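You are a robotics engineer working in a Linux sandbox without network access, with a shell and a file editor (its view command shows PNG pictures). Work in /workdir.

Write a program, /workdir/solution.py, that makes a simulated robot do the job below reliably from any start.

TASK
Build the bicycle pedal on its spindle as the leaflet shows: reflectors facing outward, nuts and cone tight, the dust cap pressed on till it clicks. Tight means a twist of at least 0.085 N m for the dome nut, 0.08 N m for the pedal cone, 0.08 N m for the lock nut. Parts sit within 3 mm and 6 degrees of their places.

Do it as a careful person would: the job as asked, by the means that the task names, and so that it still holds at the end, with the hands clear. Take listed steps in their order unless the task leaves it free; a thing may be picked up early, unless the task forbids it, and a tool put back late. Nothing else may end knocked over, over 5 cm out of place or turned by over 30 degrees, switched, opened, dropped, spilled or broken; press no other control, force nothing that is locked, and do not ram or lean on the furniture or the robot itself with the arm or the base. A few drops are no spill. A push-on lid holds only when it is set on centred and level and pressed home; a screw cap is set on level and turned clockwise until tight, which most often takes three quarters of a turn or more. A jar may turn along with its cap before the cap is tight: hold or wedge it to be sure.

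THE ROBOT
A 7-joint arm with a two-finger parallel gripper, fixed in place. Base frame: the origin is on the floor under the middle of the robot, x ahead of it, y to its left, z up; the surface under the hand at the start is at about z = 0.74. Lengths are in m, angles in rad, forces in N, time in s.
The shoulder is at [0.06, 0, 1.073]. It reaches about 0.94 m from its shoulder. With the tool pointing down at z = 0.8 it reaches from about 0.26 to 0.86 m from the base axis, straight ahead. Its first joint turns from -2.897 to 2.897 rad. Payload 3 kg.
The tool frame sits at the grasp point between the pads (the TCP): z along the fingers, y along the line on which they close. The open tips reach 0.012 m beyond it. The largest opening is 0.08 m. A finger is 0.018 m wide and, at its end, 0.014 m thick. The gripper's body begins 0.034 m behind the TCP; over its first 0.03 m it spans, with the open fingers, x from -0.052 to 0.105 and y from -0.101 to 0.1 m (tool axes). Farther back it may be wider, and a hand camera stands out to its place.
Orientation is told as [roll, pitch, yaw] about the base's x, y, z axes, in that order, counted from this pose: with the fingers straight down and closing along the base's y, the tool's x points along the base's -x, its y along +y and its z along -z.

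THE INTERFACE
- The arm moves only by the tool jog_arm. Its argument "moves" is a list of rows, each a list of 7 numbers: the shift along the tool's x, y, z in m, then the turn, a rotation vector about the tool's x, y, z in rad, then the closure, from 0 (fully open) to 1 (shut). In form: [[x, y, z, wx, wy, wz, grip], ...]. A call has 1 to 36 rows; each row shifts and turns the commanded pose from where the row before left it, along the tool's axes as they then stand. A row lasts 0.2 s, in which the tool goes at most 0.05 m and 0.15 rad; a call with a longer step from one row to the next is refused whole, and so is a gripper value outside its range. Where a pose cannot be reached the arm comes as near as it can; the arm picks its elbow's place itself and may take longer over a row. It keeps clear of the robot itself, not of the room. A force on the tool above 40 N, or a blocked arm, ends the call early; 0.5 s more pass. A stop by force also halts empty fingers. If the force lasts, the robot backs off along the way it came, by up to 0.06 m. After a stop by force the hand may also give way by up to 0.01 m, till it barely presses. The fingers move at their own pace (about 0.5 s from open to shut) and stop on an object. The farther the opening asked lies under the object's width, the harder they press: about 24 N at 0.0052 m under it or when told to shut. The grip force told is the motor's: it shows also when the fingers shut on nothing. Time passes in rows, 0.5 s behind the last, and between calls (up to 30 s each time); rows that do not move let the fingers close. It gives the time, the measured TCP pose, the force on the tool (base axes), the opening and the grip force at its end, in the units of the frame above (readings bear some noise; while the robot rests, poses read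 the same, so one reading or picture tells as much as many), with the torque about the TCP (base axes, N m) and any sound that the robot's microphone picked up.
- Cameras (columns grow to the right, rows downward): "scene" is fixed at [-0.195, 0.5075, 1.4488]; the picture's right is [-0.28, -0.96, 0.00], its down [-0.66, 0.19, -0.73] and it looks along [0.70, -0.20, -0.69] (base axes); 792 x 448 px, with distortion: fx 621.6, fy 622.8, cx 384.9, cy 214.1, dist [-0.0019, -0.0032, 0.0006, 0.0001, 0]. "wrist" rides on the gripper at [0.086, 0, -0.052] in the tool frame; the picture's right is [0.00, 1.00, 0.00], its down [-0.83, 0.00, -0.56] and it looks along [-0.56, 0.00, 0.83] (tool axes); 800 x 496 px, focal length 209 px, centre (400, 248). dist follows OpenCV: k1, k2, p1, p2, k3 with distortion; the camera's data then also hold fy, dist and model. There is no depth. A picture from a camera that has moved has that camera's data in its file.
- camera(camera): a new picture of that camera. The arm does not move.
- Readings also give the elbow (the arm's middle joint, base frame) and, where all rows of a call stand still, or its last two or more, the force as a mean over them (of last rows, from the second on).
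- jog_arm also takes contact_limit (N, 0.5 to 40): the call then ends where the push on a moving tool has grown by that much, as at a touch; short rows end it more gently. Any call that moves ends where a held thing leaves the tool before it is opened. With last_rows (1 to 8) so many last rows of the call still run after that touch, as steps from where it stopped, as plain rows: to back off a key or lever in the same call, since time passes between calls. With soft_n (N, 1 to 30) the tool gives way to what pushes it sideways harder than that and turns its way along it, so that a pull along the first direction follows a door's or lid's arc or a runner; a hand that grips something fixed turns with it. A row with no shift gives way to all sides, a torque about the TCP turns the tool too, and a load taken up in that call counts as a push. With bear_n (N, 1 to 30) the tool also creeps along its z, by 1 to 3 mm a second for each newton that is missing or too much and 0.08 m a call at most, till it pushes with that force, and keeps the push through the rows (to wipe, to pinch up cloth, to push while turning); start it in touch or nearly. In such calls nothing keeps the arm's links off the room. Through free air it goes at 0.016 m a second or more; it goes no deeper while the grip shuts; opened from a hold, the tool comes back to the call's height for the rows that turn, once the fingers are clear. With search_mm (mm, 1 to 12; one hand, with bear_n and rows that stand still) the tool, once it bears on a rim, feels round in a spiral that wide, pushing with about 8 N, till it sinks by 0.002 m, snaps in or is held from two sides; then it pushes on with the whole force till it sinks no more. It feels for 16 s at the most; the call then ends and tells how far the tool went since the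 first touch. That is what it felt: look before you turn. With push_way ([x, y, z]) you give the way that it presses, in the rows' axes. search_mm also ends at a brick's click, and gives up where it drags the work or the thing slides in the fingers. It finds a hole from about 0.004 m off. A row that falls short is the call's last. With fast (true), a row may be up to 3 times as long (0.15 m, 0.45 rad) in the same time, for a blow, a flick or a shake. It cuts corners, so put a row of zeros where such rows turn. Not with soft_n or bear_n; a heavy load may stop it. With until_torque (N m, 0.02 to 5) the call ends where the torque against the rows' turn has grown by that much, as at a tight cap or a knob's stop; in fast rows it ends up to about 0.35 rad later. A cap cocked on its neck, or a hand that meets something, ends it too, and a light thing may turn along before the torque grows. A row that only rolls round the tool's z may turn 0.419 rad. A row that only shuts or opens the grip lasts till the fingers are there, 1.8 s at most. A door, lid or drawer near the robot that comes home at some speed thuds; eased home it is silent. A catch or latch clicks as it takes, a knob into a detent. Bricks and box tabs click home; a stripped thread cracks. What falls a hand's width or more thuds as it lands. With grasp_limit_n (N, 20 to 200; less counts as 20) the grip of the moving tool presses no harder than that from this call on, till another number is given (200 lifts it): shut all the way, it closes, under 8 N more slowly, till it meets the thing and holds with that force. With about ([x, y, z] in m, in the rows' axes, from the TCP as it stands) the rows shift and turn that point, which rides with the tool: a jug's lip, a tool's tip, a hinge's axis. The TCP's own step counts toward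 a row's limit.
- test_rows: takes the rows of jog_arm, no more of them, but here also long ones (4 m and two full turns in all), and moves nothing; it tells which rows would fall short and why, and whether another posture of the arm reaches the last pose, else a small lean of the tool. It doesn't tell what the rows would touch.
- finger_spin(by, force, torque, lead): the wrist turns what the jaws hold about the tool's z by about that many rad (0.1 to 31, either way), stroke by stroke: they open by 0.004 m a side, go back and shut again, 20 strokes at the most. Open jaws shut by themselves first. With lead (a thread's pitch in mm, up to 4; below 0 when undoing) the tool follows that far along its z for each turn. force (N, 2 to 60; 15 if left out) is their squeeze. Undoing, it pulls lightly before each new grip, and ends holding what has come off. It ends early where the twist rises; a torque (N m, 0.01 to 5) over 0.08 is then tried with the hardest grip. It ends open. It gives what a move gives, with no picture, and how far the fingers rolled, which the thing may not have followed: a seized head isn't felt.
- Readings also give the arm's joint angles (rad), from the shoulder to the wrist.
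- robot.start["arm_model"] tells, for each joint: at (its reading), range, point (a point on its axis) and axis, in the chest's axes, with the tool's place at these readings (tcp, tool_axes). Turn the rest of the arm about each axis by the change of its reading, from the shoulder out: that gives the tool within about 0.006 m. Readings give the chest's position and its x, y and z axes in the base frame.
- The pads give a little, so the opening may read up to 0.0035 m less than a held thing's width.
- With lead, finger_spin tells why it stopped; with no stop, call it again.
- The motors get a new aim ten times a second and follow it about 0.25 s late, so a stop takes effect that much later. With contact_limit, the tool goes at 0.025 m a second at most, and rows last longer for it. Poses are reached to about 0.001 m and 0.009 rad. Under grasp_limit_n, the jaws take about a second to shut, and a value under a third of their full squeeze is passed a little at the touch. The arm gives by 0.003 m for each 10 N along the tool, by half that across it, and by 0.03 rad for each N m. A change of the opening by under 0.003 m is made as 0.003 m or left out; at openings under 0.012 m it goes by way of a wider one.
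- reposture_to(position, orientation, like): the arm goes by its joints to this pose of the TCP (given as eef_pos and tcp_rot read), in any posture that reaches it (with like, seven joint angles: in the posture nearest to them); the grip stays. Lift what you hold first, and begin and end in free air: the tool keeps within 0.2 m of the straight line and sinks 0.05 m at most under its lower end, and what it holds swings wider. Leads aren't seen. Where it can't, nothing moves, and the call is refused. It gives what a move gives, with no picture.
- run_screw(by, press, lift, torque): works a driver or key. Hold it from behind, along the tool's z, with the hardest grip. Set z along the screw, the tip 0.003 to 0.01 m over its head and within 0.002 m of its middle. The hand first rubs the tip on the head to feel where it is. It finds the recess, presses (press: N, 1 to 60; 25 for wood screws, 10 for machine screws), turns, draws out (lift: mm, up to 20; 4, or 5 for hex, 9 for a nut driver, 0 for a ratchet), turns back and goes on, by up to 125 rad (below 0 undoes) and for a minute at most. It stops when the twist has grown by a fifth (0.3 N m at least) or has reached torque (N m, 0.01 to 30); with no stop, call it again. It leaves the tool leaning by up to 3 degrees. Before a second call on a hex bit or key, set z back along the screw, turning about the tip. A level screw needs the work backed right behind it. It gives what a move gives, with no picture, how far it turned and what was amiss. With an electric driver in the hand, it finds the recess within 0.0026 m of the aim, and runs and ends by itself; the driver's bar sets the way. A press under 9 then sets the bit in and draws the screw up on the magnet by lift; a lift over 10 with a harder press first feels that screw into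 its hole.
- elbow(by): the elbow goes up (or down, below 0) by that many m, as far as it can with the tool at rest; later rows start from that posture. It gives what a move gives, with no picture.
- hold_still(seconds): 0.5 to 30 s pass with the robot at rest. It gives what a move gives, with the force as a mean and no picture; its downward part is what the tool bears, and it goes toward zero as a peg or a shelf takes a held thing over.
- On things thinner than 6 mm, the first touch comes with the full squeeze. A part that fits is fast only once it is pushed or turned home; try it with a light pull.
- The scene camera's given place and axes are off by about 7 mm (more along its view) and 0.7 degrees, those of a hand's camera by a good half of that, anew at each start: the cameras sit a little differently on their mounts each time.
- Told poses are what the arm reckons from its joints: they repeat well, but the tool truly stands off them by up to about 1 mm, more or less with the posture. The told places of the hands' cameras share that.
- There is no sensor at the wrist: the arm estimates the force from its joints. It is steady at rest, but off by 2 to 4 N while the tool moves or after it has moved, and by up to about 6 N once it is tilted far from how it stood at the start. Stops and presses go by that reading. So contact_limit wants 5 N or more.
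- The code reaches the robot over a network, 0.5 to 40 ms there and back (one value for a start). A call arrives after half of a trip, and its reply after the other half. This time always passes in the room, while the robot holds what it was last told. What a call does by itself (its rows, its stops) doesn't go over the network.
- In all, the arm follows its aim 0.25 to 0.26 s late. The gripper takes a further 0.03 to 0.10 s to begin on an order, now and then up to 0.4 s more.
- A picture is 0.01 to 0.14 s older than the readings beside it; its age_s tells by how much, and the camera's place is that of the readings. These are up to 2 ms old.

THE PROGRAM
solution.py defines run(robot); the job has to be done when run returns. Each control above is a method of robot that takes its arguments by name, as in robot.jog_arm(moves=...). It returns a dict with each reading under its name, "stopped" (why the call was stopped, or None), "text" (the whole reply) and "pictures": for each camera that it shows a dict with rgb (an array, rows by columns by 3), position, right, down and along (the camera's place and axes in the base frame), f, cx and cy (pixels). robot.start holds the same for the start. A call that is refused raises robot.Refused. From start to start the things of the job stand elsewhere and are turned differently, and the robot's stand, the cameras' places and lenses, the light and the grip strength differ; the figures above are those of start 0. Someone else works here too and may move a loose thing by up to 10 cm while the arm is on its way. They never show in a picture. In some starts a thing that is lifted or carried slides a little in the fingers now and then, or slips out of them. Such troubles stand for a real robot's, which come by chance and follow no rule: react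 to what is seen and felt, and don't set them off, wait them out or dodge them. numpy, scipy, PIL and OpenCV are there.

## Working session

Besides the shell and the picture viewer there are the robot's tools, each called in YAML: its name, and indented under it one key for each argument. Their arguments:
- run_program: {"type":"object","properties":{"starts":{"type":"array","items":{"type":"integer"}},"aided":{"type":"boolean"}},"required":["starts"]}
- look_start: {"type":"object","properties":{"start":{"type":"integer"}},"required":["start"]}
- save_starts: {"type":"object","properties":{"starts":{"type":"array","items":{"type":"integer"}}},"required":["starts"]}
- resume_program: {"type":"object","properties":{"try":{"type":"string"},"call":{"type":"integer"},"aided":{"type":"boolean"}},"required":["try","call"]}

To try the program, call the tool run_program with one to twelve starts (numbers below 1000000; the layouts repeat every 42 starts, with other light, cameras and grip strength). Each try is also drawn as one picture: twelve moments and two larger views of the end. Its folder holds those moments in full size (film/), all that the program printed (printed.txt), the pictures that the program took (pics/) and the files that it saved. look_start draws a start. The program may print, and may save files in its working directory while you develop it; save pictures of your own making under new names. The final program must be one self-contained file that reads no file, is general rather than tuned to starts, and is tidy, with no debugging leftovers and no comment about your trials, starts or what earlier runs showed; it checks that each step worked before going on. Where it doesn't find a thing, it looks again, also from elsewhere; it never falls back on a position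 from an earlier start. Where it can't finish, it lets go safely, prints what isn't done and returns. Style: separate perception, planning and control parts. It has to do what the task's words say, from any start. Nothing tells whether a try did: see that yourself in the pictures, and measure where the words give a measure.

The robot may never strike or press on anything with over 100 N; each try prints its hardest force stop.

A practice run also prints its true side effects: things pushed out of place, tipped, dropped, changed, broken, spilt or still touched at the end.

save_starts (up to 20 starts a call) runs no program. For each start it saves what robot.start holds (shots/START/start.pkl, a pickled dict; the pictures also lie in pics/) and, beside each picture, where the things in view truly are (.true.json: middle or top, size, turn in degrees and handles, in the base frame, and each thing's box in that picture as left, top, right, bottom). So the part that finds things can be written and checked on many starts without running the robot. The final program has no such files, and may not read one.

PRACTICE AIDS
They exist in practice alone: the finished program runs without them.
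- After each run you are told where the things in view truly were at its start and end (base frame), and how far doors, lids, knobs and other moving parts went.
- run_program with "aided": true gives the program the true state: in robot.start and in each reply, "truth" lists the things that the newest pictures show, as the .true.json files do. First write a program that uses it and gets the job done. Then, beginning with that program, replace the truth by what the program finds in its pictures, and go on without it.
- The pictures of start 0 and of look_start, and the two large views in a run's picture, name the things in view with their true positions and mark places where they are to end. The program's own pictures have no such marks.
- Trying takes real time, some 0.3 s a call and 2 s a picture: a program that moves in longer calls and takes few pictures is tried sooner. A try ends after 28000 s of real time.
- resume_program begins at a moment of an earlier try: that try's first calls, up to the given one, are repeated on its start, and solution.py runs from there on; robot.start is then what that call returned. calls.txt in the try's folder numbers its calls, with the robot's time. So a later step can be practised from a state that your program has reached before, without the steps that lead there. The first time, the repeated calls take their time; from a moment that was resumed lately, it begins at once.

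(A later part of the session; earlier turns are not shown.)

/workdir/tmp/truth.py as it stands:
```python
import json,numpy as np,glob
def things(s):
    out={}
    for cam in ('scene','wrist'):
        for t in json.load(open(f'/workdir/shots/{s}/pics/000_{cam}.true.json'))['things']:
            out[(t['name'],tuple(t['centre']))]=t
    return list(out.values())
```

```bash
cd /workdir; cat src/f_workshop.py
```

```text
# ======================================================================================
# Finding and fetching parts
# ======================================================================================

class Workshop:
    """Knows where things are, and fetches parts."""

    def __init__(self, arm):
        self.arm = arm
        self.stand = self.tray = self.leaflet = self.evidence = None
        self.parts = []
        self.held = self.hold = self.taken_with = None

    def fixtures(self):
        things = (STAND, self.stand), (TRAY, self.tray), (LEAFLET, self.leaflet)
        return [(shape, pose) for shape, pose in things if pose is not None]

    def obstacles(self, *but):
        return self.fixtures() + [(part.kind.shape, part.pose) for part in self.parts
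                                  if not part.lost and part not in (self.held, *but)]

    def screens(self, part, *but):
        """The things that may hide a part from the camera."""
        at = self.arm.aim if part is self.held else part.pose
        return [(shape, pose) for shape, pose in self.obstacles(part, *but) if norm((pose - at)[:2, 3]) < 130 + shape.radius]

    def room(self, *but):
        return Room(self.obstacles(*but), self.evidence)

    def load(self):
        return [(self.held.kind.shape, self.hold)] if self.held else []

    def travel(self, goal):
        self.arm.go(*route(self.arm.aim, goal, self.arm.gap, self.obstacles(), self.load()))
        self.arm.raise_elbow()

    def look_from(self, tool):
        self.travel(tool)
        view = self.arm.look()
        view.hand += [(shape, view.tool @ hold) for shape, hold in self.load()]
        return view

    def rise(self, height):
        self.arm.go(drawn_in(shift(z=max(0, height - self.arm.aim[2, 3])) @ self.arm.aim, 4), stride=15)

    # ---- Finding ----

    def first_views(self):
        """The pictures at the start, then ones from a sweep high over the tables."""
        pictures = self.arm.robot.start["pictures"]
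        yield View(pictures["scene"])
        yield View(pictures["wrist"], self.arm.mount, self.arm.gap)
        first = bearing_of(self.arm.aim[:3, 3])
        for bearing in (*np.arange(first, 1.9, 0.5), *np.arange(1.5, -1.9, -0.5)):
            self.arm.go(lookout(carry(upright(*SHOULDER, bearing), [520, 0, 0])))
            yield self.arm.look()

    def find_fixtures(self):
        """Finds the tray, the stand and the leaflet; returns the views from above that showed them."""
        self.rise(LOOKOUT_Z)
        for view in self.first_views():
            work = find_work(Evidence([view]), SHOULDER, 900)
            if work:
                tray, stand = work
                near = np.sign(wrap(bearing_of(self.arm.aim[:3, 3]) - bearing_of(stand[:3, 3]))) or 1
                views = [self.look_from(lookout(stand[:3, 3], 130 * side)) for side in (near, -near)]
                evidence = Evidence(views)
                work = find_work(evidence, tray[:3, 3], 150)
                if work:
                    self.tray, self.stand = work
                    self.leaflet = find_leaflet(evidence, self.stand)
                    return views
        raise Unfinished("the stand and the tray of the pedal's kit were not found")

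    def beside_stand(self, side):
        place = self.stand[:3, 3] + carry(turn(z=yaw_of(self.leaflet)), [270 * side, -20, 190])
        return within_reach(place, bearing_of(place))

    def survey(self):
        """Looks at the stand from all round, which also shows how the hand camera sits, and finds the parts."""
        far = self.find_fixtures()
        side = np.sign(wrap(bearing_of(self.arm.aim[:3, 3]) - bearing_of(self.stand[:3, 3]))) or 1
        far.append(self.look_from(self.beside_stand(side)))
        place = self.stand[:3, 3] + [0, 0, 170]
        near = [self.look_from(drawn_in(tool_pose(place, bearing_of(place) + twist) @ shift(x=-15)))
                for twist in np.radians([-100, -45, 10, 65, 120, 180])]
        far.append(self.look_from(self.beside_stand(-side)))
        self.stand, self.arm.mount, score = calibrate(refined(Evidence(near), STAND_PATTERN, self.stand), near, far)
        note('stand', ps(self.stand), 'cal %.2f' % score, (inv(CAMERA_MOUNT) @ self.arm.mount)[:3, 3].round(1))  #D
        if score < 0.5:
            raise Setback("the pictures of the stand do not agree")
        self.evidence = Evidence(near + far)
        self.leaflet = refined(self.evidence, LEAFLET_PATTERN, self.leaflet)
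        self.tray = fit_pose(TRAY, refined(self.evidence, TRAY_PATTERN, self.tray), near + far, ON_TABLE, COARSE)
        note('tray', ps(self.tray), 'leaflet', ps(self.leaflet))  #D
        self.parts = [Part(kind, self.tray @ place, place) for kind, place in TRAY_PLACES]
        loose = [Part(kind, self.stand, lost=True) for kind in LOOSE_KINDS]
        find_parts(near + far, loose, self.stand[:3, 3], self.obstacles(), any_way=False)
        self.parts += loose

    def look_into_tray(self, views):
        """Follows the tray if it has been moved, and finds lost parts that are at their places in it."""
        self.tray = follow_tray(self.tray, views)
        for part in self.parts:
            if part.place is not None:
                pose, score = settle(part.kind, [self.tray @ part.place], views, self.screens(part))
                note(' tray', ps(self.tray), part.kind.name, part.lost, '%.2f' % score)  #D
                if score > SEEN or not part.lost:
                    part.pose, part.lost = pose if score > SEEN else self.tray @ part.place, False

    def locate(self, part):
        """Searches for a lost part: where it was last known, then ever farther afield. Returns whether it is found."""
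        views = []
        around = carry(upright(*self.stand[:3, 3], yaw_of(self.leaflet)),
                       [[0, -170, 0], [-220, -170, 0], [-220, 40, 0], [220, 40, 0], [220, -170, 0]])
        for places, twists in (([part.pose[:3, 3]], (0, 1.6, pi)), (around, (0.3,)), (around[::-1], (2.4,))):
            for place in places:
                views += [self.look_from(tool) for tool in viewpoints(place, twists, self.obstacles())]
            if views:
                self.look_into_tray(views)
                lost = [other for other in self.parts if other.lost]
                find_parts(views, lost, self.stand[:3, 3], self.obstacles(), any_way=True)
                if not part.lost:
                    return True
        return False

    def confirm(self, part, views):
        """Checks that a part is where it was thought to be, and takes its pose anew."""
        guesses = lookalikes(part.kind, part.pose) if part.place is None else [part.pose]
        pose, score = settle(part.kind, guesses, views, self.screens(part))
        note(' confirm', part.kind.name, ps(pose), 'moved %.1f' % norm((pose - part.pose)[:3, 3]), '%.2f' % score)  #D
        if score < SEEN:
            part.lost = True
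            raise Setback(f"the {part.kind.name} is not where it was")
        part.pose = pose

    # ---- Fetching ----

    def pick(self, part, plan):
        """Takes a part with the grasp that plan() gives, planning anew if the part turns out to rest otherwise."""
        arm, kind = self.arm, part.kind
        grasp, expected = plan(), part.pose
        arm.jaws(grasp.width + SPARE_GAP)
        above = shift(z=max(45, TABLE_Z + 110 - grasp.tool[2, 3])) @ grasp.tool
        views = [self.look_from(drawn_in(above))]
        self.confirm(part, views)
        if norm((part.pose - expected)[:3, 3]) > 1.5 or norm(rotvec(inv(expected) @ part.pose)) > 0.05:
            grasp, expected = plan(), part.pose
            if norm(rotvec(inv(arm.aim) @ grasp.tool)) > 0.3:
                arm.jaws(grasp.width + SPARE_GAP)
                views.append(self.look_from(drawn_in(shift(z=(above - grasp.tool)[2, 3]) @ grasp.tool)))
        arm.go(drawn_in(shift(z=26) @ part.pose @ inv(expected) @ grasp.tool, 4))
        views.append(arm.look())
        self.confirm(part, views)
        self.grip(part, Grasp(part.pose @ inv(expected) @ grasp.tool, grasp.width))

    def grip(self, part, grasp):
        """Lowers the open hand from over a part, closes it, looks how it holds the part, and lifts that."""
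        arm, kind = self.arm, part.kind
        arm.reach_down(grasp.tool)
        arm.jaws(0)
        if not 0.7 * kind.width < arm.gap < grasp.width + 3:
            raise Setback(f"the jaws closed to {arm.gap:.1f} mm on the {kind.name}")
        view = arm.look()
        tag(kind.name + ' gripped')  #D
        self.held, self.hold, self.taken_with = part, hold_at_rest(kind, part.pose, view, self.screens(part)), view.tool
        part.place = None
        note(' took', kind.name, 'gap %.1f' % arm.gap, 'lean %.0f twist %.0f' % (np.degrees(lean_of(arm.aim[2, :3])), np.degrees(twist_of(arm.aim))), 'hold', ps(POINTING_DOWN @ self.hold))  #D
        self.rise(arm.aim[2, 3] + 25)

    def check_hold(self):
        """Looks at how the part hangs in the fingers."""
        if self.arm.gap < 0.5 * self.held.kind.width:
            raise Dropped
        self.hold = hold_in_flight(self.held.kind, self.hold, self.arm.look(), self.screens(self.held))

    def release(self, opening=10):
        part, self.held = self.held, None
        part.pose = self.arm.measured @ self.hold
        self.arm.jaws(self.arm.gap + opening)

    def landing(self, part, hold, width, spots, *via):
        """The best pose in which the arm can set a part down, coming by way of some others; or None."""
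        ways = landings(part.kind, hold, width, spots, self.room(part), tilt_of(part.pose) > 2.4)
        return next((tool for _, tool in islice(ways, 12) if self.arm.can_reach(*via, shift(z=70) @ tool, tool)), None)

    def put_down(self):
        """Leaves the held part on the table, upright or one step nearer to that; failing this, where it was taken."""
        arm, part = self.arm, self.held
        spots = self.room().free_spots(part.pose[:3, 3])
        for rise in (60, 12):
            tool = self.landing(part, self.hold, arm.gap, spots)
            tool = self.taken_with if tool is None else tool
            if rise > 20 or norm((tool - arm.aim)[:2, 3]) > 10 or norm(rotvec(inv(tool) @ arm.aim)) > 0.3:
                self.travel(drawn_in(shift(z=60) @ tool, 4))
                self.check_hold()
        arm.go(drawn_in(shift(z=rise) @ tool, 4))
        for _ in range(2):
            arm.move(shift(z=-0.5) @ tool, stride=1.5, contact_limit=6)
        overturned = tilt_of(part.pose) > 2.4
        self.release()
        self.rise(TABLE_Z + 120)
        if tool is not self.taken_with:
            part.pose, part.lost = upright(*on_table(part.pose[:3, 3]), yaw_of(part.pose)), overturned

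    def bring_closer(self, part):
        """Moves a part to a free spot within easy reach."""
        def plan():
            spots = self.room(part).free_spots(part.pose[:3, 3])
            for grasp in islice(moving_grasps(part.kind, part.pose, spots, self.room(part)), 25):
                above = drawn_in(shift(z=60) @ grasp.tool)
                if self.arm.can_reach(above, grasp.tool) and self.landing(
                        part, inv(grasp.tool) @ part.pose, grasp.width, spots, above) is not None:
                    return grasp
            raise NoGrasp(f"there is no way to take the {part.kind.name}")

        self.pick(part, plan)
        self.put_down()

    def fetch(self, part, use_cost):
        """Ends with the part in the fingers, in a hold that suits its fitting."""
        def plan():
            for grasp in fitting_grasps(part.kind, part.pose, self.room(part), use_cost):
                return grasp
            raise NoGrasp(f"the {part.kind.name} cannot be taken as it rests")

        if self.held:
            self.put_down()
        for _ in range(4):
            if part.lost and not self.locate(part):
                raise Unfinished(f"the {part.kind.name} is nowhere to be seen")
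            try:
                return self.pick(part, plan)
            except NoGrasp:
                self.bring_closer(part)
        raise Setback(f"the {part.kind.name} does not come to rest upright")

    def clear_the_way(self):
        """Brings closer those parts that are out of reach, or that the growing pedal would hem in."""
        def attempt(part):
            if self.held:
                self.put_down()
            room = Room([*self.fixtures(), (WHOLE_PEDAL, self.stand)], self.evidence)
            if (not part.lost or self.locate(part)) and not any(fitting_grasps(part.kind, part.pose, room)):
                with suppress(NoGrasp):
                    self.bring_closer(part)

        for part in self.parts:
            if part.place is None:
                self.persist(lambda: attempt(part))

    # ---- Mending ----

    def persist(self, action, attempts=8):
        """Repeats an action until it goes through, drawing the hand back after each setback."""
        for _ in range(attempts):
            try:
                return action()
            except Setback as setback:
                print(f"Setback: {setback}.")
                note('SETBACK', setback, self.arm.aim[:3, 3].round())  #D
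                self.draw_back()
        raise Unfinished("there were too many setbacks")

    def draw_back(self):
        """Lifts the hand clear, and takes note if it has lost what it held."""
        for _ in range(2):
            with suppress(Setback):
                if self.held and self.arm.gap < 0.5 * self.held.kind.width:
                    self.held.pose, self.held.lost, self.held = self.arm.measured @ self.hold, True, None
                if not self.held and self.arm.closure == 1:
                    self.arm.jaws(self.arm.gap + 10)
                return self.rise(max(TABLE_Z + 170, self.arm.aim[2, 3] + 20))

    def withdraw(self):
        """Leaves what the hand holds on the table, and lifts the hand clear of everything."""
        def attempt():
            if self.held:
                self.put_down()
            self.rise(LOOKOUT_Z)

        with suppress(Unfinished):
            self.persist(attempt, 3)
```

```bash
cd /workdir; cat src/g_job.py dev.py; cat tmp/lib.py tmp/ed.py sv.py
```

```text
# ======================================================================================
# The leaflet's steps
# ======================================================================================

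STROKE = pi / 3
ALONG = (0, pi)
FRAME_Z, TREAD_Z, PLATE_Z = 38.5, 3.1, 71.0


@dataclass
class Step:
    name: str
    kind: Kind
    seat: np.ndarray        # where the part belongs, counted from its carrier
    carrier: Part           # the part that takes it; None for the stand
    entry: float            # how far over its seat the part first meets the spindle, a rod or the slot
    stop: float             # how far over its seat it is let go, or meets its thread
    headings: tuple = ()    # for a part that is round or a nut: those of the hand that keep clear of the rest
    pitch: float = 0.0      # of its thread
    twist: float = 0.0      # N m to which it is tightened
    part: Part = None
    attempts: int = 0
    fast: bool = False      # the nut has been tightened, or the cap pressed home


class Assembly:
    """Builds the pedal."""

    def __init__(self, shop):
        self.shop, self.arm = shop, shop.arm
        self.frame = next(part for part in shop.parts if part.kind is FRAME_KIND)
        self.done, self.current = [], None

    def steps(self):
        frame, turning = self.frame, tuple(heading + STROKE / 2 for heading in ALONG)
        sides = turn(), turn(z=pi)
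        yield Step("lower ball race", RACE_KIND, shift(z=36.5), None, 106.5, 75.5, ALL_ROUND)
        yield Step("frame", FRAME_KIND, shift(z=FRAME_Z), None, 104.5, 0)
        for side in sides:
            yield Step("tread", TREAD_KIND, side @ shift(ROD_X, 0, TREAD_Z), frame, 80, 0)
        for tread in [step.part for step in self.done if step.kind is TREAD_KIND]:
            yield Step("reflector", REFLECTOR_KIND, shift(9.7, 0, 8), tread, 60, 15)
        yield Step("end plate", PLATE_KIND, shift(z=PLATE_Z), frame, 33.5, 0)
        for side in sides:
            yield Step("dome nut", DOME_KIND, side @ shift(ROD_X, 0, PLATE_Z + 4), frame, 8, 5.5, turning, 0.8, 0.1)
        yield Step("upper ball race", RACE_KIND, shift(z=117.8), None, 25.2, 5, (-0.4, 0, 0.4, pi - 0.4, pi, pi + 0.4))
        yield Step("cone", CONE_KIND, shift(z=123.1), None, 20, 4.5, turning, 1.0, 0.12)
        yield Step("lock nut", LOCK_NUT_KIND, shift(z=133.1), None, 10, 7, ALL_ROUND, 1.0, 0.15)
        yield Step("dust cap", CAP_KIND, shift(z=75.4), frame, 35, 3.5, ALL_ROUND)

    def seat_of(self, step):
        return (self.shop.stand if step.carrier is None else step.carrier.pose) @ step.seat

    def best_seat(self, step, hold):
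        """Of the equivalent poses of a part in its seat, the one that suits the arm best with this hold; and its cost."""
        seat, options = self.seat_of(step), []
        if step.headings:
            spins = np.array(step.headings) - heading_of(inv(hold))
        else:
            spins = np.arange(0, 2 * pi - 0.01, step.kind.period)
        for spin in spins:
            tool = seat @ turn(z=spin) @ inv(hold)
            tools = [tool, tool @ turn(z=STROKE)] if step.pitch else [tool]
            if all(reachable(tool, 0) for tool in tools):
                options.append((max(map(twist_cost, tools)), seat @ turn(z=spin)))
        return min(options, key=lambda option: option[0], default=(np.inf, None))[::-1]

    # ---- Checking ----

    def inspect(self, count=2):
        """Views of the pedal from that many sides. The frame has some play, and what it carries goes with it."""
        shop, tools = self.shop, []
        hang = max([0] + [carry(hold, shape.skeleton)[:, 2].max() for shape, hold in shop.load()])
        for heading in np.arange(12) * pi / 6:
            tool = drawn_in(shop.stand @ tool_pose((0, 0, max(172, 160 + hang)), heading) @ shift(x=-15))
            if reachable(tool) and heading % pi > 0.1 and (count > 2 or heading % (pi / 2) > 0.1):
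                tools.append(tool)
        tools.sort(key=twist_of)
        now = twist_of(self.arm.aim)
        spans = [tools[first:first + 3 * count - 2:3] for first in range(len(tools))]
        spans = [span for span in spans if len(span) == max(map(len, spans))]
        chosen = min((way for span in spans for way in (span, span[::-1])), key=lambda way: abs(twist_of(way[0]) - now))
        views = [shop.look_from(tool) for tool in chosen]
        if self.frame.fitted:
            self.carry_along(self.frame, fit_pose(FRAME, self.frame.pose, views, FRAME_PLAY, FINE, shop.screens(self.frame)))
            note(' frame', ps(inv(self.shop.stand) @ self.frame.pose), '%.2f' % agreement(FRAME, self.frame.pose, views, self.shop.screens(self.frame)))  #D
        for step in self.done:
            if step.kind is TREAD_KIND:
                self.measure(step, views)
        return views

    def carry_along(self, part, pose):
        """Gives a part on the pedal a new pose, and those that it carries with it."""
        for step in self.done:
            if step.carrier is part:
                self.carry_along(step.part, pose @ inv(part.pose) @ step.part.pose)
        part.pose = pose

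    def measure(self, step, views):
        """Takes the pose of a part on the pedal anew. Returns whether it is seen there."""
        part, seat = step.part, self.seat_of(step)
        pose, score = fit_seated(part.kind, seat, views, self.shop.screens(part))
        note(' seen', step.name, ps(inv(seat) @ pose), '%.2f' % score)  #D
        if score > SEATED:
            self.carry_along(part, pose)
        return score > SEATED

    def offset(self, step):
        return inv(self.seat_of(step)) @ step.part.pose

    def review(self, step):
        """Looks at the pedal. Returns whether the step's part is on it; if it should be but is not, it is lost."""
        shop, part = self.shop, step.part
        views = self.inspect(3 if step.kind in (FRAME_KIND, TREAD_KIND) else 2)
        if shop.held is part or norm((part.pose - shop.stand)[:2, 3]) > 50:
            return False
        part.lost = not (self.measure(step, views) or self.measure(step, self.inspect(4)))
        return not part.lost

    def is_home(self, step):
        """Pictures tell heights only roughly, so a part that stays where it is when worked on is given more leeway."""
        offset = self.offset(step)
        if (step.pitch or step.kind is CAP_KIND) and not step.fast:
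            return False
        return norm(offset[:3, 3]) < min(1.1 + 0.5 * step.attempts, 2.8) and tilt_of(offset) < 0.07

    def askew(self, step):
        """How far a tread is turned from the frame or from the stand."""
        return max(abs(yaw_of(self.offset(step))), abs(wrap(yaw_of(step.part.pose) - yaw_of(self.shop.stand), pi)) - 0.015)

    # ---- Fitting ----

    def line_up(self, goal):
        """Brings the held part to a pose, always by the same short way so that the joints' play repeats."""
        arm, hold = self.arm, self.shop.hold
        tool = goal @ inv(hold)
        run_in = carry(turn(z=bearing_of(goal[:3, 3])), [0, 2, 4])
        for _ in range(4):
            arm.move(shift(*run_in) @ tool, tool, tool, sync=False)
            miss = (goal - arm.measured @ hold)[:2, 3]
            if norm(miss) < 0.2:
                break
            tool = shift(*miss) @ tool
        note('  line', miss.round(2))  #D
        return tool

    def lower(self, tool, seat, step):
        """Lowers the held part till its stop or till it sticks, slowly where it may; returns how far over its seat."""
        left = (self.arm.measured @ self.shop.hold - seat)[2, 3]
        while True:
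            levels = [left]
            while levels[-1] > step.stop - 1:
                delicate = levels[-1] > step.entry - 5 or levels[-1] < step.stop + 9
                levels.append(levels[-1] - (1.2 if delicate else 3.5))
            self.arm.move(*(shift(z=level) @ tool for level in (*levels[1:-1], step.stop - 1)), contact_limit=7)
            before, left = left, (self.arm.measured @ self.shop.hold - seat)[2, 3]
            note('  lowered to', (self.arm.measured @ self.shop.hold - seat)[:3, 3].round(2), self.arm.force, bool(self.arm.reading['stopped']))  #D
            if left < step.stop + 1.2 or before - left < 1.2:
                return left

    def insert(self, step):
        """Threads the held part on as far as its stop; where it sticks, it is lifted a little and tried aside."""
        shop = self.shop
        seat, left = self.best_seat(step, shop.hold)[0], step.entry
        if seat is None:
            shop.put_down()
            raise Setback(f"the {step.name} cannot be fitted as it was held")
        shop.travel(shift(z=step.entry + 10) @ seat @ inv(shop.hold))
        shop.check_hold()
        tag(step.name + ' hover')  #D
        for hop in hops(step.kind):
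            rise = left + 1.5
            tool = shift(z=-rise) @ self.line_up(shift(z=rise) @ seat @ hop)
            if self.lower(tool, seat, step) > step.stop + 1.2:
                shop.check_hold()
            left = (self.arm.measured @ shop.hold - seat)[2, 3]
            if left < step.stop + 1.2:
                return
        raise Setback(f"the {step.name} sticks {left:.0f} mm over its seat")

    def fit(self, step):
        """Puts the held part on the pedal and lets go of it; a nut is screwed down, and the cap pressed on."""
        step.fast = False
        self.insert(step)
        if step.kind is CAP_KIND:
            self.arm.move(shift(z=-step.stop - 6) @ self.arm.aim, stride=1.5, contact_limit=25)
            step.fast = "snap" in self.arm.reading.get("heard", "")
            note('  pressed', self.arm.reading.get('heard'), self.arm.force)  #D
        if step.pitch:
            self.arm.roll(STROKE)
        self.shop.release(8)
        if step.pitch:
            self.screw_down(step, step.stop)

    def hand_at(self, step, place):
        """A pose of the hand, fingers down, with the TCP at a place that is counted from the step's seat."""
        return self.best_seat(step, inv(tool_pose(place, 0)))[0] @ tool_pose(place, 0)

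    def approach(self, tool, gap):
        """Lowers the hand, opened that wide, to a pose on the pedal."""
        self.shop.rise(TABLE_Z + 172)
        self.arm.jaws(gap)
        self.shop.travel(shift(z=max(20, TABLE_Z + 172 - tool[2, 3])) @ tool)

    def screw_down(self, step, rise):
        """Runs a nut down from that far over its seat, the last turns with an eye on the twist, and tightens it."""
        arm, start = self.arm, self.hand_at(step, (0, 0, TIP + 2.3))
        arm.go(start)
        arm.strokes(round((rise / step.pitch - 1.7) * 2 * pi / STROKE), STROKE, start)
        stroke = partial(arm.spin, start, by=STROKE, lead=step.pitch)
        for _ in range(20):
            if stroke(torque=step.twist):
                stroke(torque=1.4 * step.twist)
                step.fast = stroke(torque=step.twist)
                if step.fast:
                    return

    def square_up(self, step):
        """Closes the jaws on a tread, which turns it and the frame into line with the stand."""
        seat = self.shop.stand @ shift(z=FRAME_Z) @ step.seat
        tools = [seat @ tool_pose((2, 0, 77), heading) for heading in ALONG]
        tool = min(tools, key=lambda tool: (not reachable(tool, 0), twist_cost(tool)))
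        self.approach(tool, 46)
        self.arm.reach_down(tool)
        self.arm.jaws(0)
        self.arm.jaws(34)

    def mend(self, step):
        """Works on a part that is on the pedal, but not home."""
        shop, kind = self.shop, step.kind
        rise = self.offset(step)[2, 3]
        note(' MEND', step.name, '%.1f' % rise)  #D
        if step.pitch:
            start = self.hand_at(step, (0, 0, TIP + 2.3))
            self.approach(start, kind.width + 8)
            self.arm.reach_down(start)
            self.screw_down(step, min(rise, step.stop))
        elif kind in (CAP_KIND, REFLECTOR_KIND):
            top = self.hand_at(step, (4 * (kind is REFLECTOR_KIND), 0, kind.shape.skeleton[:, 2].max() + TIP))
            self.approach(shift(z=rise) @ top, 0)
            self.arm.go(shift(z=rise + 8) @ top)
            self.arm.move(shift(z=-15 if kind is CAP_KIND else 2) @ top, stride=1.5, contact_limit=38 if kind is CAP_KIND else 10)
            step.fast = True
        else:
            tool = step.part.pose @ inv(self.seat_of(step)) @ self.hand_at(step, (0, 0, kind.grip_height))
            self.approach(tool, kind.width + 12)
            shop.grip(step.part, Grasp(tool, kind.width))
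            self.fit(step)

    def attempt(self, step):
        """Takes a step up from whatever state the last attempt has left, and checks the outcome."""
        shop = self.shop
        step.attempts += 1
        on_pedal = step.attempts > 1 and self.review(step)
        if not (on_pedal and self.is_home(step)):
            if on_pedal:
                self.mend(step)
            else:
                if shop.held is not step.part:
                    shop.fetch(step.part, lambda hold: self.best_seat(step, hold)[1])
                self.fit(step)
            shop.rise(TABLE_Z + 172)
            if not (self.review(step) and self.is_home(step)):
                raise Setback(f"the {step.name} is not in its place")

    def straighten(self):
        """The treads can turn on their rods, and the frame between its pegs."""
        for _ in range(3):
            worst = max((step for step in self.done if step.kind is TREAD_KIND), key=self.askew, default=None)
            if worst is None or self.askew(worst) < 0.045:
                return
            note(' SQUARE %.1f' % np.degrees(self.askew(worst)))  #D
            self.square_up(worst)
            self.inspect()

    def build(self):
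        shop = self.shop
        for step in self.steps():
            note('STEP', step.name)  #D
            self.current = step
            step.part = min((part for part in shop.parts if part.kind is step.kind and not part.fitted),
                            key=lambda part: (part.lost, norm(part.pose[:2, 3])))
            shop.persist(lambda: self.attempt(step))
            step.part.fitted = True
            self.done.append(step)
            shop.persist(self.straighten)


def run(robot):
    robot = Spy(robot)  #D
    shop = Workshop(Arm(robot))
    robot.arm = shop.arm  #D
    assembly = None
    try:
        shop.persist(shop.survey, 3)
        shop.clear_the_way()
        assembly = Assembly(shop)
        assembly.build()
        print("The pedal is built.")
    except Unfinished as reason:
        print(f"Not finished, as {reason}.", f"Stopped at: {assembly.current.name}." if assembly else "Nothing is fitted.")
    finally:  #D
        dump()  #D
    shop.withdraw()

# ---- development helpers ----
import pickle,time
T0=time.time()
SHOTS=[]; LOG=open('log.txt','w')
class Spy:
    def __init__(s,robot): s.r=robot; s.start=robot.start; s.Refused=robot.Refused; s.last=robot.start; s.n=0
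    def __getattr__(s,name):
        def call(**kw):
            d=getattr(s.r,name)(**kw); s.n+=1
            if name=='camera':
                p=dict(d['pictures'][kw['camera']]); p['tag']=str(s.n); p['cam']=kw['camera']; p['read']={k:v for k,v in s.last.items() if k not in('pictures','truth')}; p['truth']=d.get('truth'); p['mount']=s.arm.mount; del p['rgb']; SHOTS.append(p)
                LOG.write('%d camera %s shot %d\n'%(s.n,kw['camera'],len(SHOTS)-1))
            else:
                if 'eef_pos' in d: s.last=d
                LOG.write('%d r%.0f %s %s %s\n'%(s.n,time.time()-T0,name,{k:(len(v) if k=='moves' else v) for k,v in kw.items()},brief(d)))
            LOG.flush(); return d
        return call
def brief(d):
    if 'eef_pos' not in d: return d['text']
    x={k:v for k,v in d.items() if k not in ('stopped','text','time','eef_pos','tcp_rot','wrist_force','moment','finger_gap','grasp_force','joint angles','elbow',"joints allow a turn about the tool's z of",'chest position','chest axes','pictures','truth','mean force','arm_model')}
    return 't%.0f %s %s F%s M%s g%.1f/%.0f %s'%(d['time'],np.round(np.array(d['eef_pos'])*1000,1),d['tcp_rot'],d['wrist_force'],d['moment'],d['finger_gap']*1000,d['grasp_force'],'q%.2f '%d['joint angles'][2]+str(x).replace('; the commanded pose now lies on the row\'s line, as far along as the tool got','').replace('the force on the tool changed by as much as was asked','touch') if x else 'q%.2f'%d['joint angles'][2])
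def dump(): pickle.dump(SHOTS,open('shots.pkl','wb'))
def tag(t): SHOTS[-1]['tag']=t
def ps(T): return '(%.2f %.2f %.2f yaw %.1f tilt %.1f %.1f)'%(*T[:3,3],np.degrees(yaw_of(T)),np.degrees(T[0,2]),np.degrees(T[1,2]))

def note(*a): LOG.write('# '+' '.join(map(str,a))+'\n'); LOG.flush()
D=np.radians
cv2.setNumThreads(1)
import sys,pickle,glob
sys.path.insert(0,'/workdir'); sys.path.insert(0,'/workdir/tmp')
NOTES=[]
def note(*a): NOTES.append(' '.join(map(str,a)))
def tag(t): pass
for f in sorted(glob.glob('/workdir/src/*.py')): exec(open(f).read())
from mont import mont
from truth import things
D=np.radians
def start(s): return pickle.load(open(f'/workdir/shots/{s}/start.pkl','rb'))
def tool_of(r): return make_pose(Rotation.from_euler("xyz", r["tcp_rot"]).as_matrix() @ POINTING_DOWN[:3, :3], 1000*np.array(r['eef_pos']))
def ps(T): return '(%.2f %.2f %.2f yaw %.1f tilt %.1f %.1f)'%(*T[:3,3],np.degrees(yaw_of(T)),np.degrees(T[0,2]),np.degrees(T[1,2]))
MOUNT8=CAMERA_MOUNT@shift(.71,-.55,4.26)@turn(0,-.00113,-.0017)
def rundir(run): return sorted(glob.glob('/workdir/runs/'+run+'*'),key=len)[0]
class Shot(dict):
    def __missing__(s,k):
        if k!='rgb': raise KeyError(k)
        return cv2.imread(s['file'])[...,::-1].copy()
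def shots(run):
    d=rundir(run); S=[Shot(p) for p in pickle.load(open(d+'/shots.pkl','rb'))]
    F=sorted(glob.glob(d+'/pics/*_wrist.png'),key=lambda f:int(f.split('/')[-1].split('_')[0]))
    for p,f in zip(S,F[len(F)-len(S):]): p['file']=f
    return S
def view(p,mount=None): return View(p,p.get('mount',MOUNT8) if mount is None else mount,1000*p['read']['finger_gap'])
def overlay(v,items,sc=3,pad=25,box=None,label='',rot=True,occl=()):
    im=cv2.resize((255*(v.image[...,::-1]/255)**.75).astype(np.uint8),None,fx=sc,fy=sc,interpolation=cv2.INTER_CUBIC); allp=[]
    for sh,P in items:
        _,px,_=v.model_edges(sh,P,occl); allp.append(px)
        for q in (px+.5)*sc: cv2.circle(im,(int(q[0]),int(q[1])),1,(0,0,255),-1)
    allp=np.concatenate(allp)
    if box is None:
        if len(allp)==0: return np.zeros((20,20,3),np.uint8)
        box=np.r_[allp.min(0)-pad,allp.max(0)+pad].clip(0).astype(int)
    x0,y0,x1,y1=np.array(box)*sc; im=im[y0:y1,x0:x1]
    im=cv2.rotate(im,cv2.ROTATE_180) if rot else im.copy(); cv2.putText(im,label,(4,16),0,.55,(0,255,255),2); return im
import re
KINDS={k.name:k for k in (*LOOSE_KINDS,RACE_KIND,PLATE_KIND,REFLECTOR_KIND)}
def unps(t):
    x,y,z,yaw,a,b=map(float,re.findall(r'-?\d+\.\d+',t)[:6]); a,b=D(a),D(b); n=np.array([a,b,np.sqrt(max(0,1-a*a-b*b))])
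    X=np.array([np.cos(D(yaw)),np.sin(D(yaw)),0]); X[2]=-(X@n)/max(n[2],1e-3); X/=norm(X)
    return make_pose(np.c_[X,np.cross(n,X),n],(x,y,z))
def picks(run):
    """(kind, pose on table, index of gripped shot, index of flight shot, confirm shots)"""
    out=[]; cur=None; conf=[]
    for l in open(rundir(run)+'/log.txt'):
        m=re.search(r'camera wrist shot (\d+)',l)
        if m: shot=int(m[1])
        m=re.match(r'#  confirm (.*?) (\(.*\))',l)
        if m: kind,pose=KINDS[m[1]],unps(m[2]); conf=conf[-1:]+[shot]
        if 'at rest' in l: cur=[kind,pose,shot,None,conf]; out.append(cur)
        if 'in flight' in l and cur and cur[3] is None: cur[3]=shot
    return out
def sheet(ims,c):
    h,w=max(i.shape[0] for i in ims),max(i.shape[1] for i in ims)
    ims=[cv2.copyMakeBorder(i,0,h-i.shape[0],0,w-i.shape[1],0) for i in ims]; ims+=[np.zeros_like(ims[0])]*(-len(ims)%c)
    cv2.imwrite('/workdir/tmp/m1.png',np.vstack([np.hstack(ims[i:i+c]) for i in range(0,len(ims),c)]))
def sub(f,a,b):
    f='/workdir/src/'+f; s=open(f).read(); assert s.count(a)==1,(f,a,s.count(a)); open(f,'w').write(s.replace(a,b))
def between(f,a,b,new):
    f='/workdir/src/'+f; s=open(f).read(); assert s.count(a)==1,(f,a,s.count(a)); i=s.index(a); j=s.index(b,i) if b else len(s); open(f,'w').write(s[:i]+new+s[j:])
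# usage: sv.py run[,run..] tag-substring|idx,idx box|- cols [scale]
exec(open('/workdir/tmp/lib.py').read())
ims=[]
for run in sys.argv[1].split(','):
    S=shots(run); key=sys.argv[2]
    idx=[int(i) for i in key.split(',')] if key[0] in '-0123456789' else [i for i,p in enumerate(S) if any(k in p['tag'] for k in key.split(','))]
    for i in idx:
        im=cv2.rotate(S[i]['rgb'][...,::-1].copy(),cv2.ROTATE_180)
        if sys.argv[3]!='-': x0,y0,x1,y1=map(int,sys.argv[3].split(',')); im=im[y0:y1,x0:x1]
        sc=float(sys.argv[5]) if len(sys.argv)>5 else 1
        im=cv2.resize((255*(im/255)**.8).astype(np.uint8),None,fx=sc,fy=sc,interpolation=cv2.INTER_CUBIC if sc>1 else cv2.INTER_AREA)
        cv2.putText(im,'%s %d %s'%(run.split('start')[-1],i,S[i]['tag']),(3,14),0,.5,(0,255,255),1); ims.append(im)
c=int(sys.argv[4]); ims+=[np.zeros_like(ims[0])]*(-len(ims)%c)
cv2.imwrite('/workdir/tmp/m1.png',np.vstack([np.hstack(ims[i:i+c]) for i in range(0,len(ims),c)]))
```

```bash
cd /workdir
for s in 0 4 6 9 12; do echo == $s; sed -n '/STEP dust cap/,$p' runs/029_start$s/log.txt | grep -v "^[0-9]* camera\|test_rows" | sed -n '/in flight/,$p' | cut -c1-230 | grep -v "^#   edges\|seen tread\|^#  frame" | head -32 | grep "^#\|contact"; done
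```

```text
== 0
#   in flight: change [0.26 0.08 1.19] [-0.   0.2  0. ] 0.72 0.58 <- 0.55
#   line [-0.64  0.74]
668 r1906 jog_arm {'moves': 20, 'contact_limit': 7} t1635 [394.2 394.  889. ] [-0.004, 0.002, 1.562] F[0.3, 0.1, 0.7] M[0.25, 0.04, -0.01] g28.9/24 q0.36
#   lowered to [-0.56  0.56  2.77] [0.3 0.1 0.7] False
669 r1911 jog_arm {'moves': 7, 'contact_limit': 25} t1637 [395.6 395.2 886.4] [-0.007, -0.002, 1.562] F[-2.6, -1.3, 13.7] M[0.28, -0.02, -0.01] g28.8/24 q0.35
#   pressed None [-2.6 -1.3 13.7]
#  seen dust cap (0.02 -0.18 0.89 yaw 0.0 tilt -0.1 0.1) 0.83
# SETBACK the dust cap is not in its place [410. 391. 912.]
#  seen dust cap (-0.18 -0.23 0.95 yaw 0.0 tilt -0.1 0.1) 0.84
#  MEND dust cap 0.9
685 r1944 jog_arm {'moves': 16, 'contact_limit': 38} t1670 [396.6 396.6 901.3] [-0.009, 0.0, 1.571] F[0.0, -0.5, 2.2] M[0.15, 0.15, -0.02] g0.0/1 q0.38 {'heard': 'snap', 'stops so far': '1, the hardest at 40 N', 'stopped in row 16
#  seen dust cap (-0.12 0.20 -0.35 yaw 0.0 tilt -0.1 0.1) 0.80
== 4
#   in flight: change [-0.15  0.05  0.36] [-0.  -0.1  0. ] 0.70 0.69 <- 0.63
#   line [0.07 0.37]
591 r1831 jog_arm {'moves': 19, 'contact_limit': 7} t1497 [324.3 606.7 887.8] [0.0, -0.009, 1.848] F[1.5, -0.2, -0.4] M[0.07, 0.09, -0.09] g29.2/29 q0.45
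#   lowered to [ 0.23 -0.17  2.55] [ 1.5 -0.2 -0.4] False
592 r1837 jog_arm {'moves': 7, 'contact_limit': 25} t1499 [324.3 607.9 887.5] [-0.004, -0.012, 1.848] F[0.1, -3.3, 15.0] M[0.04, 0.09, -0.09] g29.2/28 q0.45
#   pressed None [ 0.1 -3.3 15. ]
#  seen dust cap (-0.09 -0.38 1.25 yaw 0.0 tilt 0.0 -0.1) 0.83
# SETBACK the dust cap is not in its place [338. 603. 912.]
#  seen dust cap (0.12 -0.31 1.41 yaw -0.0 tilt -0.0 0.0) 0.84
#  MEND dust cap 1.4
608 r1868 jog_arm {'moves': 17, 'contact_limit': 38} t1532 [323.8 610.  901.4] [-0.01, -0.007, 1.852] F[-0.5, 0.7, 3.2] M[0.1, 0.07, 0.01] g0.0/0 q0.47 {'heard': 'snap', 'stops so far': '1, the hardest at 41 N', 'stopped in row 17
#  seen dust cap (-0.15 0.09 -0.13 yaw 0.0 tilt -0.1 0.1) 0.83
== 6
#   in flight: change [-0.18  0.    0.37] [ 0.  -0.1  0. ] 0.67 0.65 <- 0.58
#   line [ 0.14 -0.06]
550 r1746 jog_arm {'moves': 19, 'contact_limit': 7} t1417 [ 643.1 -359.1  888.2] [0.007, -0.007, 0.284] F[0.3, 0.0, -0.3] M[-0.07, 0.03, 0.03] g29.0/30 q-0.07
#   lowered to [-0.14  0.16  2.56] [ 0.3  0.  -0.3] False
551 r1751 jog_arm {'moves': 7, 'contact_limit': 25} t1419 [ 643.7 -359.8  887.4] [0.004, -0.011, 0.285] F[-1.5, 1.6, 14.9] M[0.02, 0.19, 0.01] g29.0/30 q-0.07
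#   pressed None [-1.5  1.6 14.9]
#  seen dust cap (0.08 -0.62 1.34 yaw -0.0 tilt 0.1 -0.0) 0.79
# SETBACK the dust cap is not in its place [ 638. -374.  912.]
#  seen dust cap (-0.02 -0.68 0.92 yaw -0.0 tilt 0.1 -0.1) 0.83
#  MEND dust cap 0.9
567 r1783 jog_arm {'moves': 16, 'contact_limit': 38} t1451 [ 644.2 -359.9  901.2] [-0.003, -0.016, 0.304] F[-6.2, 4.6, 30.9] M[-0.02, 0.18, 0.01] g0.0/23 q-0.06 {'heard': 'snap'}
#  seen dust cap (0.19 -0.25 -0.49 yaw 0.0 tilt 0.1 0.0) 0.81
#  SQUARE 4.3
== 9
#   in flight: change [-0.3  -0.02  0.56] [ 0.  -0.2  0. ] 0.67 0.63 <- 0.53
#   line [ 0.21 -0.21]
565 r1804 jog_arm {'moves': 19, 'contact_limit': 7} t1435 [253.3 606.3 888.7] [0.004, -0.002, 2.12] F[-0.3, 0.3, -1.5] M[-0.12, -0.01, 0.11] g28.8/43 q0.19 {'stops so far': '2, the hardest at 50 N'}
#   lowered to [ 0.19 -0.49  2.62] [-0.3  0.3 -1.5] False
566 r1809 jog_arm {'moves': 7, 'contact_limit': 25} t1437 [254.2 607.6 887.9] [0.0, -0.004, 2.121] F[-2.5, -3.6, 14.8] M[-0.15, -0.11, -0.01] g28.8/42 q0.19 {'stops so far': '2, the hardest at 50 N'}
#   pressed None [-2.5 -3.6 14.8]
#  seen dust cap (0.08 -0.60 1.24 yaw 0.0 tilt 0.1 -0.0) 0.82
# SETBACK the dust cap is not in its place [268. 603. 912.]
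#  seen dust cap (-0.10 -0.56 1.13 yaw -0.0 tilt -0.0 0.0) 0.83
#  MEND dust cap 1.1
582 r1842 jog_arm {'moves': 17, 'contact_limit': 38} t1470 [253.7 609.  901.7] [-0.011, -0.006, 2.122] F[-2.9, -8.5, 33.1] M[-0.36, -0.13, -0.03] g0.0/33 q0.20 {'heard': 'snap', 'stops so far': '2, the hardest at 50 N'}
#  seen dust cap (-0.11 -0.08 -0.21 yaw 0.0 tilt 0.0 -0.1) 0.80
#  SQUARE 2.8
== 12
#   in flight: change [-0.17  0.05  0.42] [-0.  -0.1  0. ] 0.68 0.67 <- 0.57
#   line [0.17 0.  ]
501 r1680 jog_arm {'moves': 19, 'contact_limit': 7} t1276 [323.  535.7 888.3] [0.0, -0.005, 1.864] F[-0.2, 2.2, 2.0] M[-0.27, 0.01, 0.08] g29.3/28 q0.15
#   lowered to [-0.27 -0.3   2.58] [-0.2  2.2  2. ] False
502 r1686 jog_arm {'moves': 7, 'contact_limit': 25} t1278 [323.6 537.7 887.2] [-0.004, -0.011, 1.864] F[-0.5, -0.1, 18.6] M[-0.2, 0.05, 0.1] g29.3/28 q0.15
#   pressed None [-0.5 -0.1 18.6]
#  seen dust cap (0.02 -0.25 1.05 yaw -0.0 tilt 0.1 0.1) 0.81
# SETBACK the dust cap is not in its place [337. 533. 912.]
#  seen dust cap (0.41 -0.13 1.06 yaw -0.0 tilt 0.0 0.1) 0.81
#  MEND dust cap 1.1
518 r1721 jog_arm {'moves': 17, 'contact_limit': 38} t1310 [324.7 538.4 901.3] [-0.005, -0.003, 1.85] F[0.5, 0.9, 6.7] M[-0.14, 0.12, -0.07] g0.0/21 q0.17 {'heard': 'snap', 'stopped in row 17': "touch"}
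#  seen dust cap (-0.02 0.33 0.08 yaw -0.0 tilt 0.1 0.0) 0.79
```

```bash
cd /workdir; for s in 0 1 3 4 5 6 7 9 12 27; do echo == $s; grep "orange\|seen reflector" runs/029_start$s/log.txt | tr '\n' ' ' | sed 's/#   orange/\n/g' | cut -c1-120; echo; done
```

```text
== 0

 [0.62 0.67 0.44 0.2  0.   0.   0.  ] #  seen reflector (0.00 -0.00 0.00 yaw 0.0 tilt -0.0 -0.0) 0.62 
 [0.98 1.   0.71 0.43 0.12 0.   0.  ] #  seen reflector (-0.00 0.00 0.00 yaw -0.0 tilt 0.0 0.0) 0.98 

== 1

 [0.48 0.55 0.28 0.09 0.   0.   0.  ] #  seen reflector (0.00 0.00 0.00 yaw -0.0 tilt -0.0 -0.0) 0.48 
 [0.   0.   0.02 0.07 0.   0.   0.  ] #  seen reflector (0.00 0.00 0.00 yaw 0.0 tilt -0.0 0.0) 0.00 
 [0.   0.   0.01 0.09 0.   0.   0.  ] #  seen reflector (0.00 0.00 -0.00 yaw -0.0 tilt 0.0 0.0) 0.00 
 [0.63 0.71 0.41 0.16 0.   0.   0.  ] #  seen reflector (0.00 0.00 0.00 yaw 0.0 tilt 0.0 -0.0) 0.63 
 [1.   1.   0.99 0.76 0.37 0.17 0.  ] #  seen reflector (-0.00 0.00 1.00 yaw -0.0 tilt 0.0 -0.0) 1.00 

== 3

 [0.56 0.66 0.43 0.19 0.   0.   0.  ] #  seen reflector (0.00 0.00 0.00 yaw 0.0 tilt 0.0 -0.0) 0.56 
 [0.1  0.34 0.23 0.11 0.   0.   0.  ] #  seen reflector (0.00 -0.00 0.00 yaw 0.0 tilt 0.0 0.0) 0.10 
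 [0.   0.   0.   0.09 0.   0.   0.  ] #  seen reflector (0.00 0.00 -0.00 yaw -0.0 tilt 0.0 -0.0) 0.00 
 [0.59 0.62 0.43 0.15 0.   0.   0.  ] #  seen reflector (-0.00 0.00 0.00 yaw -0.0 tilt -0.0 -0.0) 0.59 

== 4

 [0.61 0.64 0.4  0.13 0.   0.   0.  ] #  seen reflector (0.00 -0.00 0.00 yaw -0.0 tilt -0.0 0.0) 0.61 
 [0.62 0.67 0.57 0.28 0.03 0.   0.  ] #  seen reflector (-0.00 0.00 0.00 yaw -0.0 tilt -0.0 -0.0) 0.62 

== 5

 [0.6  0.65 0.45 0.2  0.   0.   0.  ] #  seen reflector (0.00 -0.00 0.00 yaw -0.0 tilt 0.0 0.0) 0.60 
 [0.99 1.   1.   0.7  0.36 0.14 0.  ] #  seen reflector (-0.00 0.00 1.00 yaw 0.0 tilt -0.0 -0.0) 0.99 

== 6

 [0.67 0.71 0.48 0.22 0.   0.   0.  ] #  seen reflector (-0.00 0.00 0.00 yaw 0.0 tilt 0.0 -0.0) 0.67 
 [1.   1.   0.94 0.73 0.33 0.11 0.  ] #  seen reflector (0.00 0.00 1.00 yaw -0.0 tilt -0.0 -0.0) 1.00 

== 7

 [0.61 0.65 0.46 0.18 0.   0.   0.  ] #  seen reflector (0.00 -0.00 -0.00 yaw -0.0 tilt -0.0 0.0) 0.61 
 [0. 0. 0. 0. 0. 0. 0.] #  seen reflector (-0.00 0.00 0.00 yaw -0.0 tilt -0.0 0.0) 0.00 
 [0. 0. 0. 0. 0. 0. 0.] #  seen reflector (-0.00 0.00 0.00 yaw 0.0 tilt -0.0 0.0) 0.00 
 [0. 0. 0. 0. 0. 0. 0.] #  seen reflector (0.00 0.00 0.00 yaw -0.0 tilt -0.0 0.0) 0.00 
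 [0. 0. 0. 0. 0. 0. 0.] #  seen reflector (0.00 -0.00 0.00 yaw -0.0 tilt 0.0 -0.0) 0.00 
 [0. 0. 0. 0. 0. 0. 0.] #  seen reflector (0.00 0.00 0.00 yaw 0.0 tilt -0.0 0.0) 0.00 
 [0. 0. 0. 0. 0. 0. 0.] #  seen reflector (-0.00 0.00 0.00 yaw -0.0 tilt 0.0 -0.0) 0.00 
 [0. 0. 0. 0. 0. 0. 0.] #  seen reflector (0.00 0.00 0.00 yaw -0.0 tilt 0.0 -0.0) 0.00 
 [0. 0. 0. 0. 0. 0. 0.] #  seen reflector (-0.00 -0.00 0.00 yaw -0.0 tilt -0.0 0.0) 0.00 

== 9

 [0.67 0.63 0.37 0.11 0.   0.   0.  ] #  seen reflector (0.00 0.00 0.00 yaw 0.0 tilt 0.0 0.0) 0.67 
 [1.   1.   0.99 0.75 0.55 0.25 0.12] #  seen reflector (0.00 0.00 2.00 yaw -0.0 tilt 0.0 -0.0) 1.00 

== 12

 [0.6  0.64 0.45 0.18 0.   0.   0.  ] #  seen reflector (-0.00 0.00 0.00 yaw -0.0 tilt -0.0 -0.0) 0.60 
 [1.   1.   0.91 0.63 0.24 0.03 0.  ] #  seen reflector (0.00 -0.00 0.00 yaw 0.0 tilt -0.0 0.0) 1.00 

== 27

 [0.57 0.5  0.21 0.01 0.   0.   0.  ] #  seen reflector (-0.00 -0.00 0.00 yaw -0.0 tilt -0.0 -0.0) 0.57 
 [0.   0.   0.   0.03 0.   0.   0.  ] #  seen reflector (0.00 0.00 0.00 yaw 0.0 tilt -0.0 -0.0) 0.00 
 [0.   0.   0.   0.05 0.   0.   0.  ] #  seen reflector (-0.00 0.00 0.00 yaw 0.0 tilt 0.0 0.0) 0.00 
 [0.57 0.48 0.26 0.04 0.   0.   0.  ] #  seen reflector (0.00 0.00 0.00 yaw 0.0 tilt -0.0 0.0) 0.57 
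```

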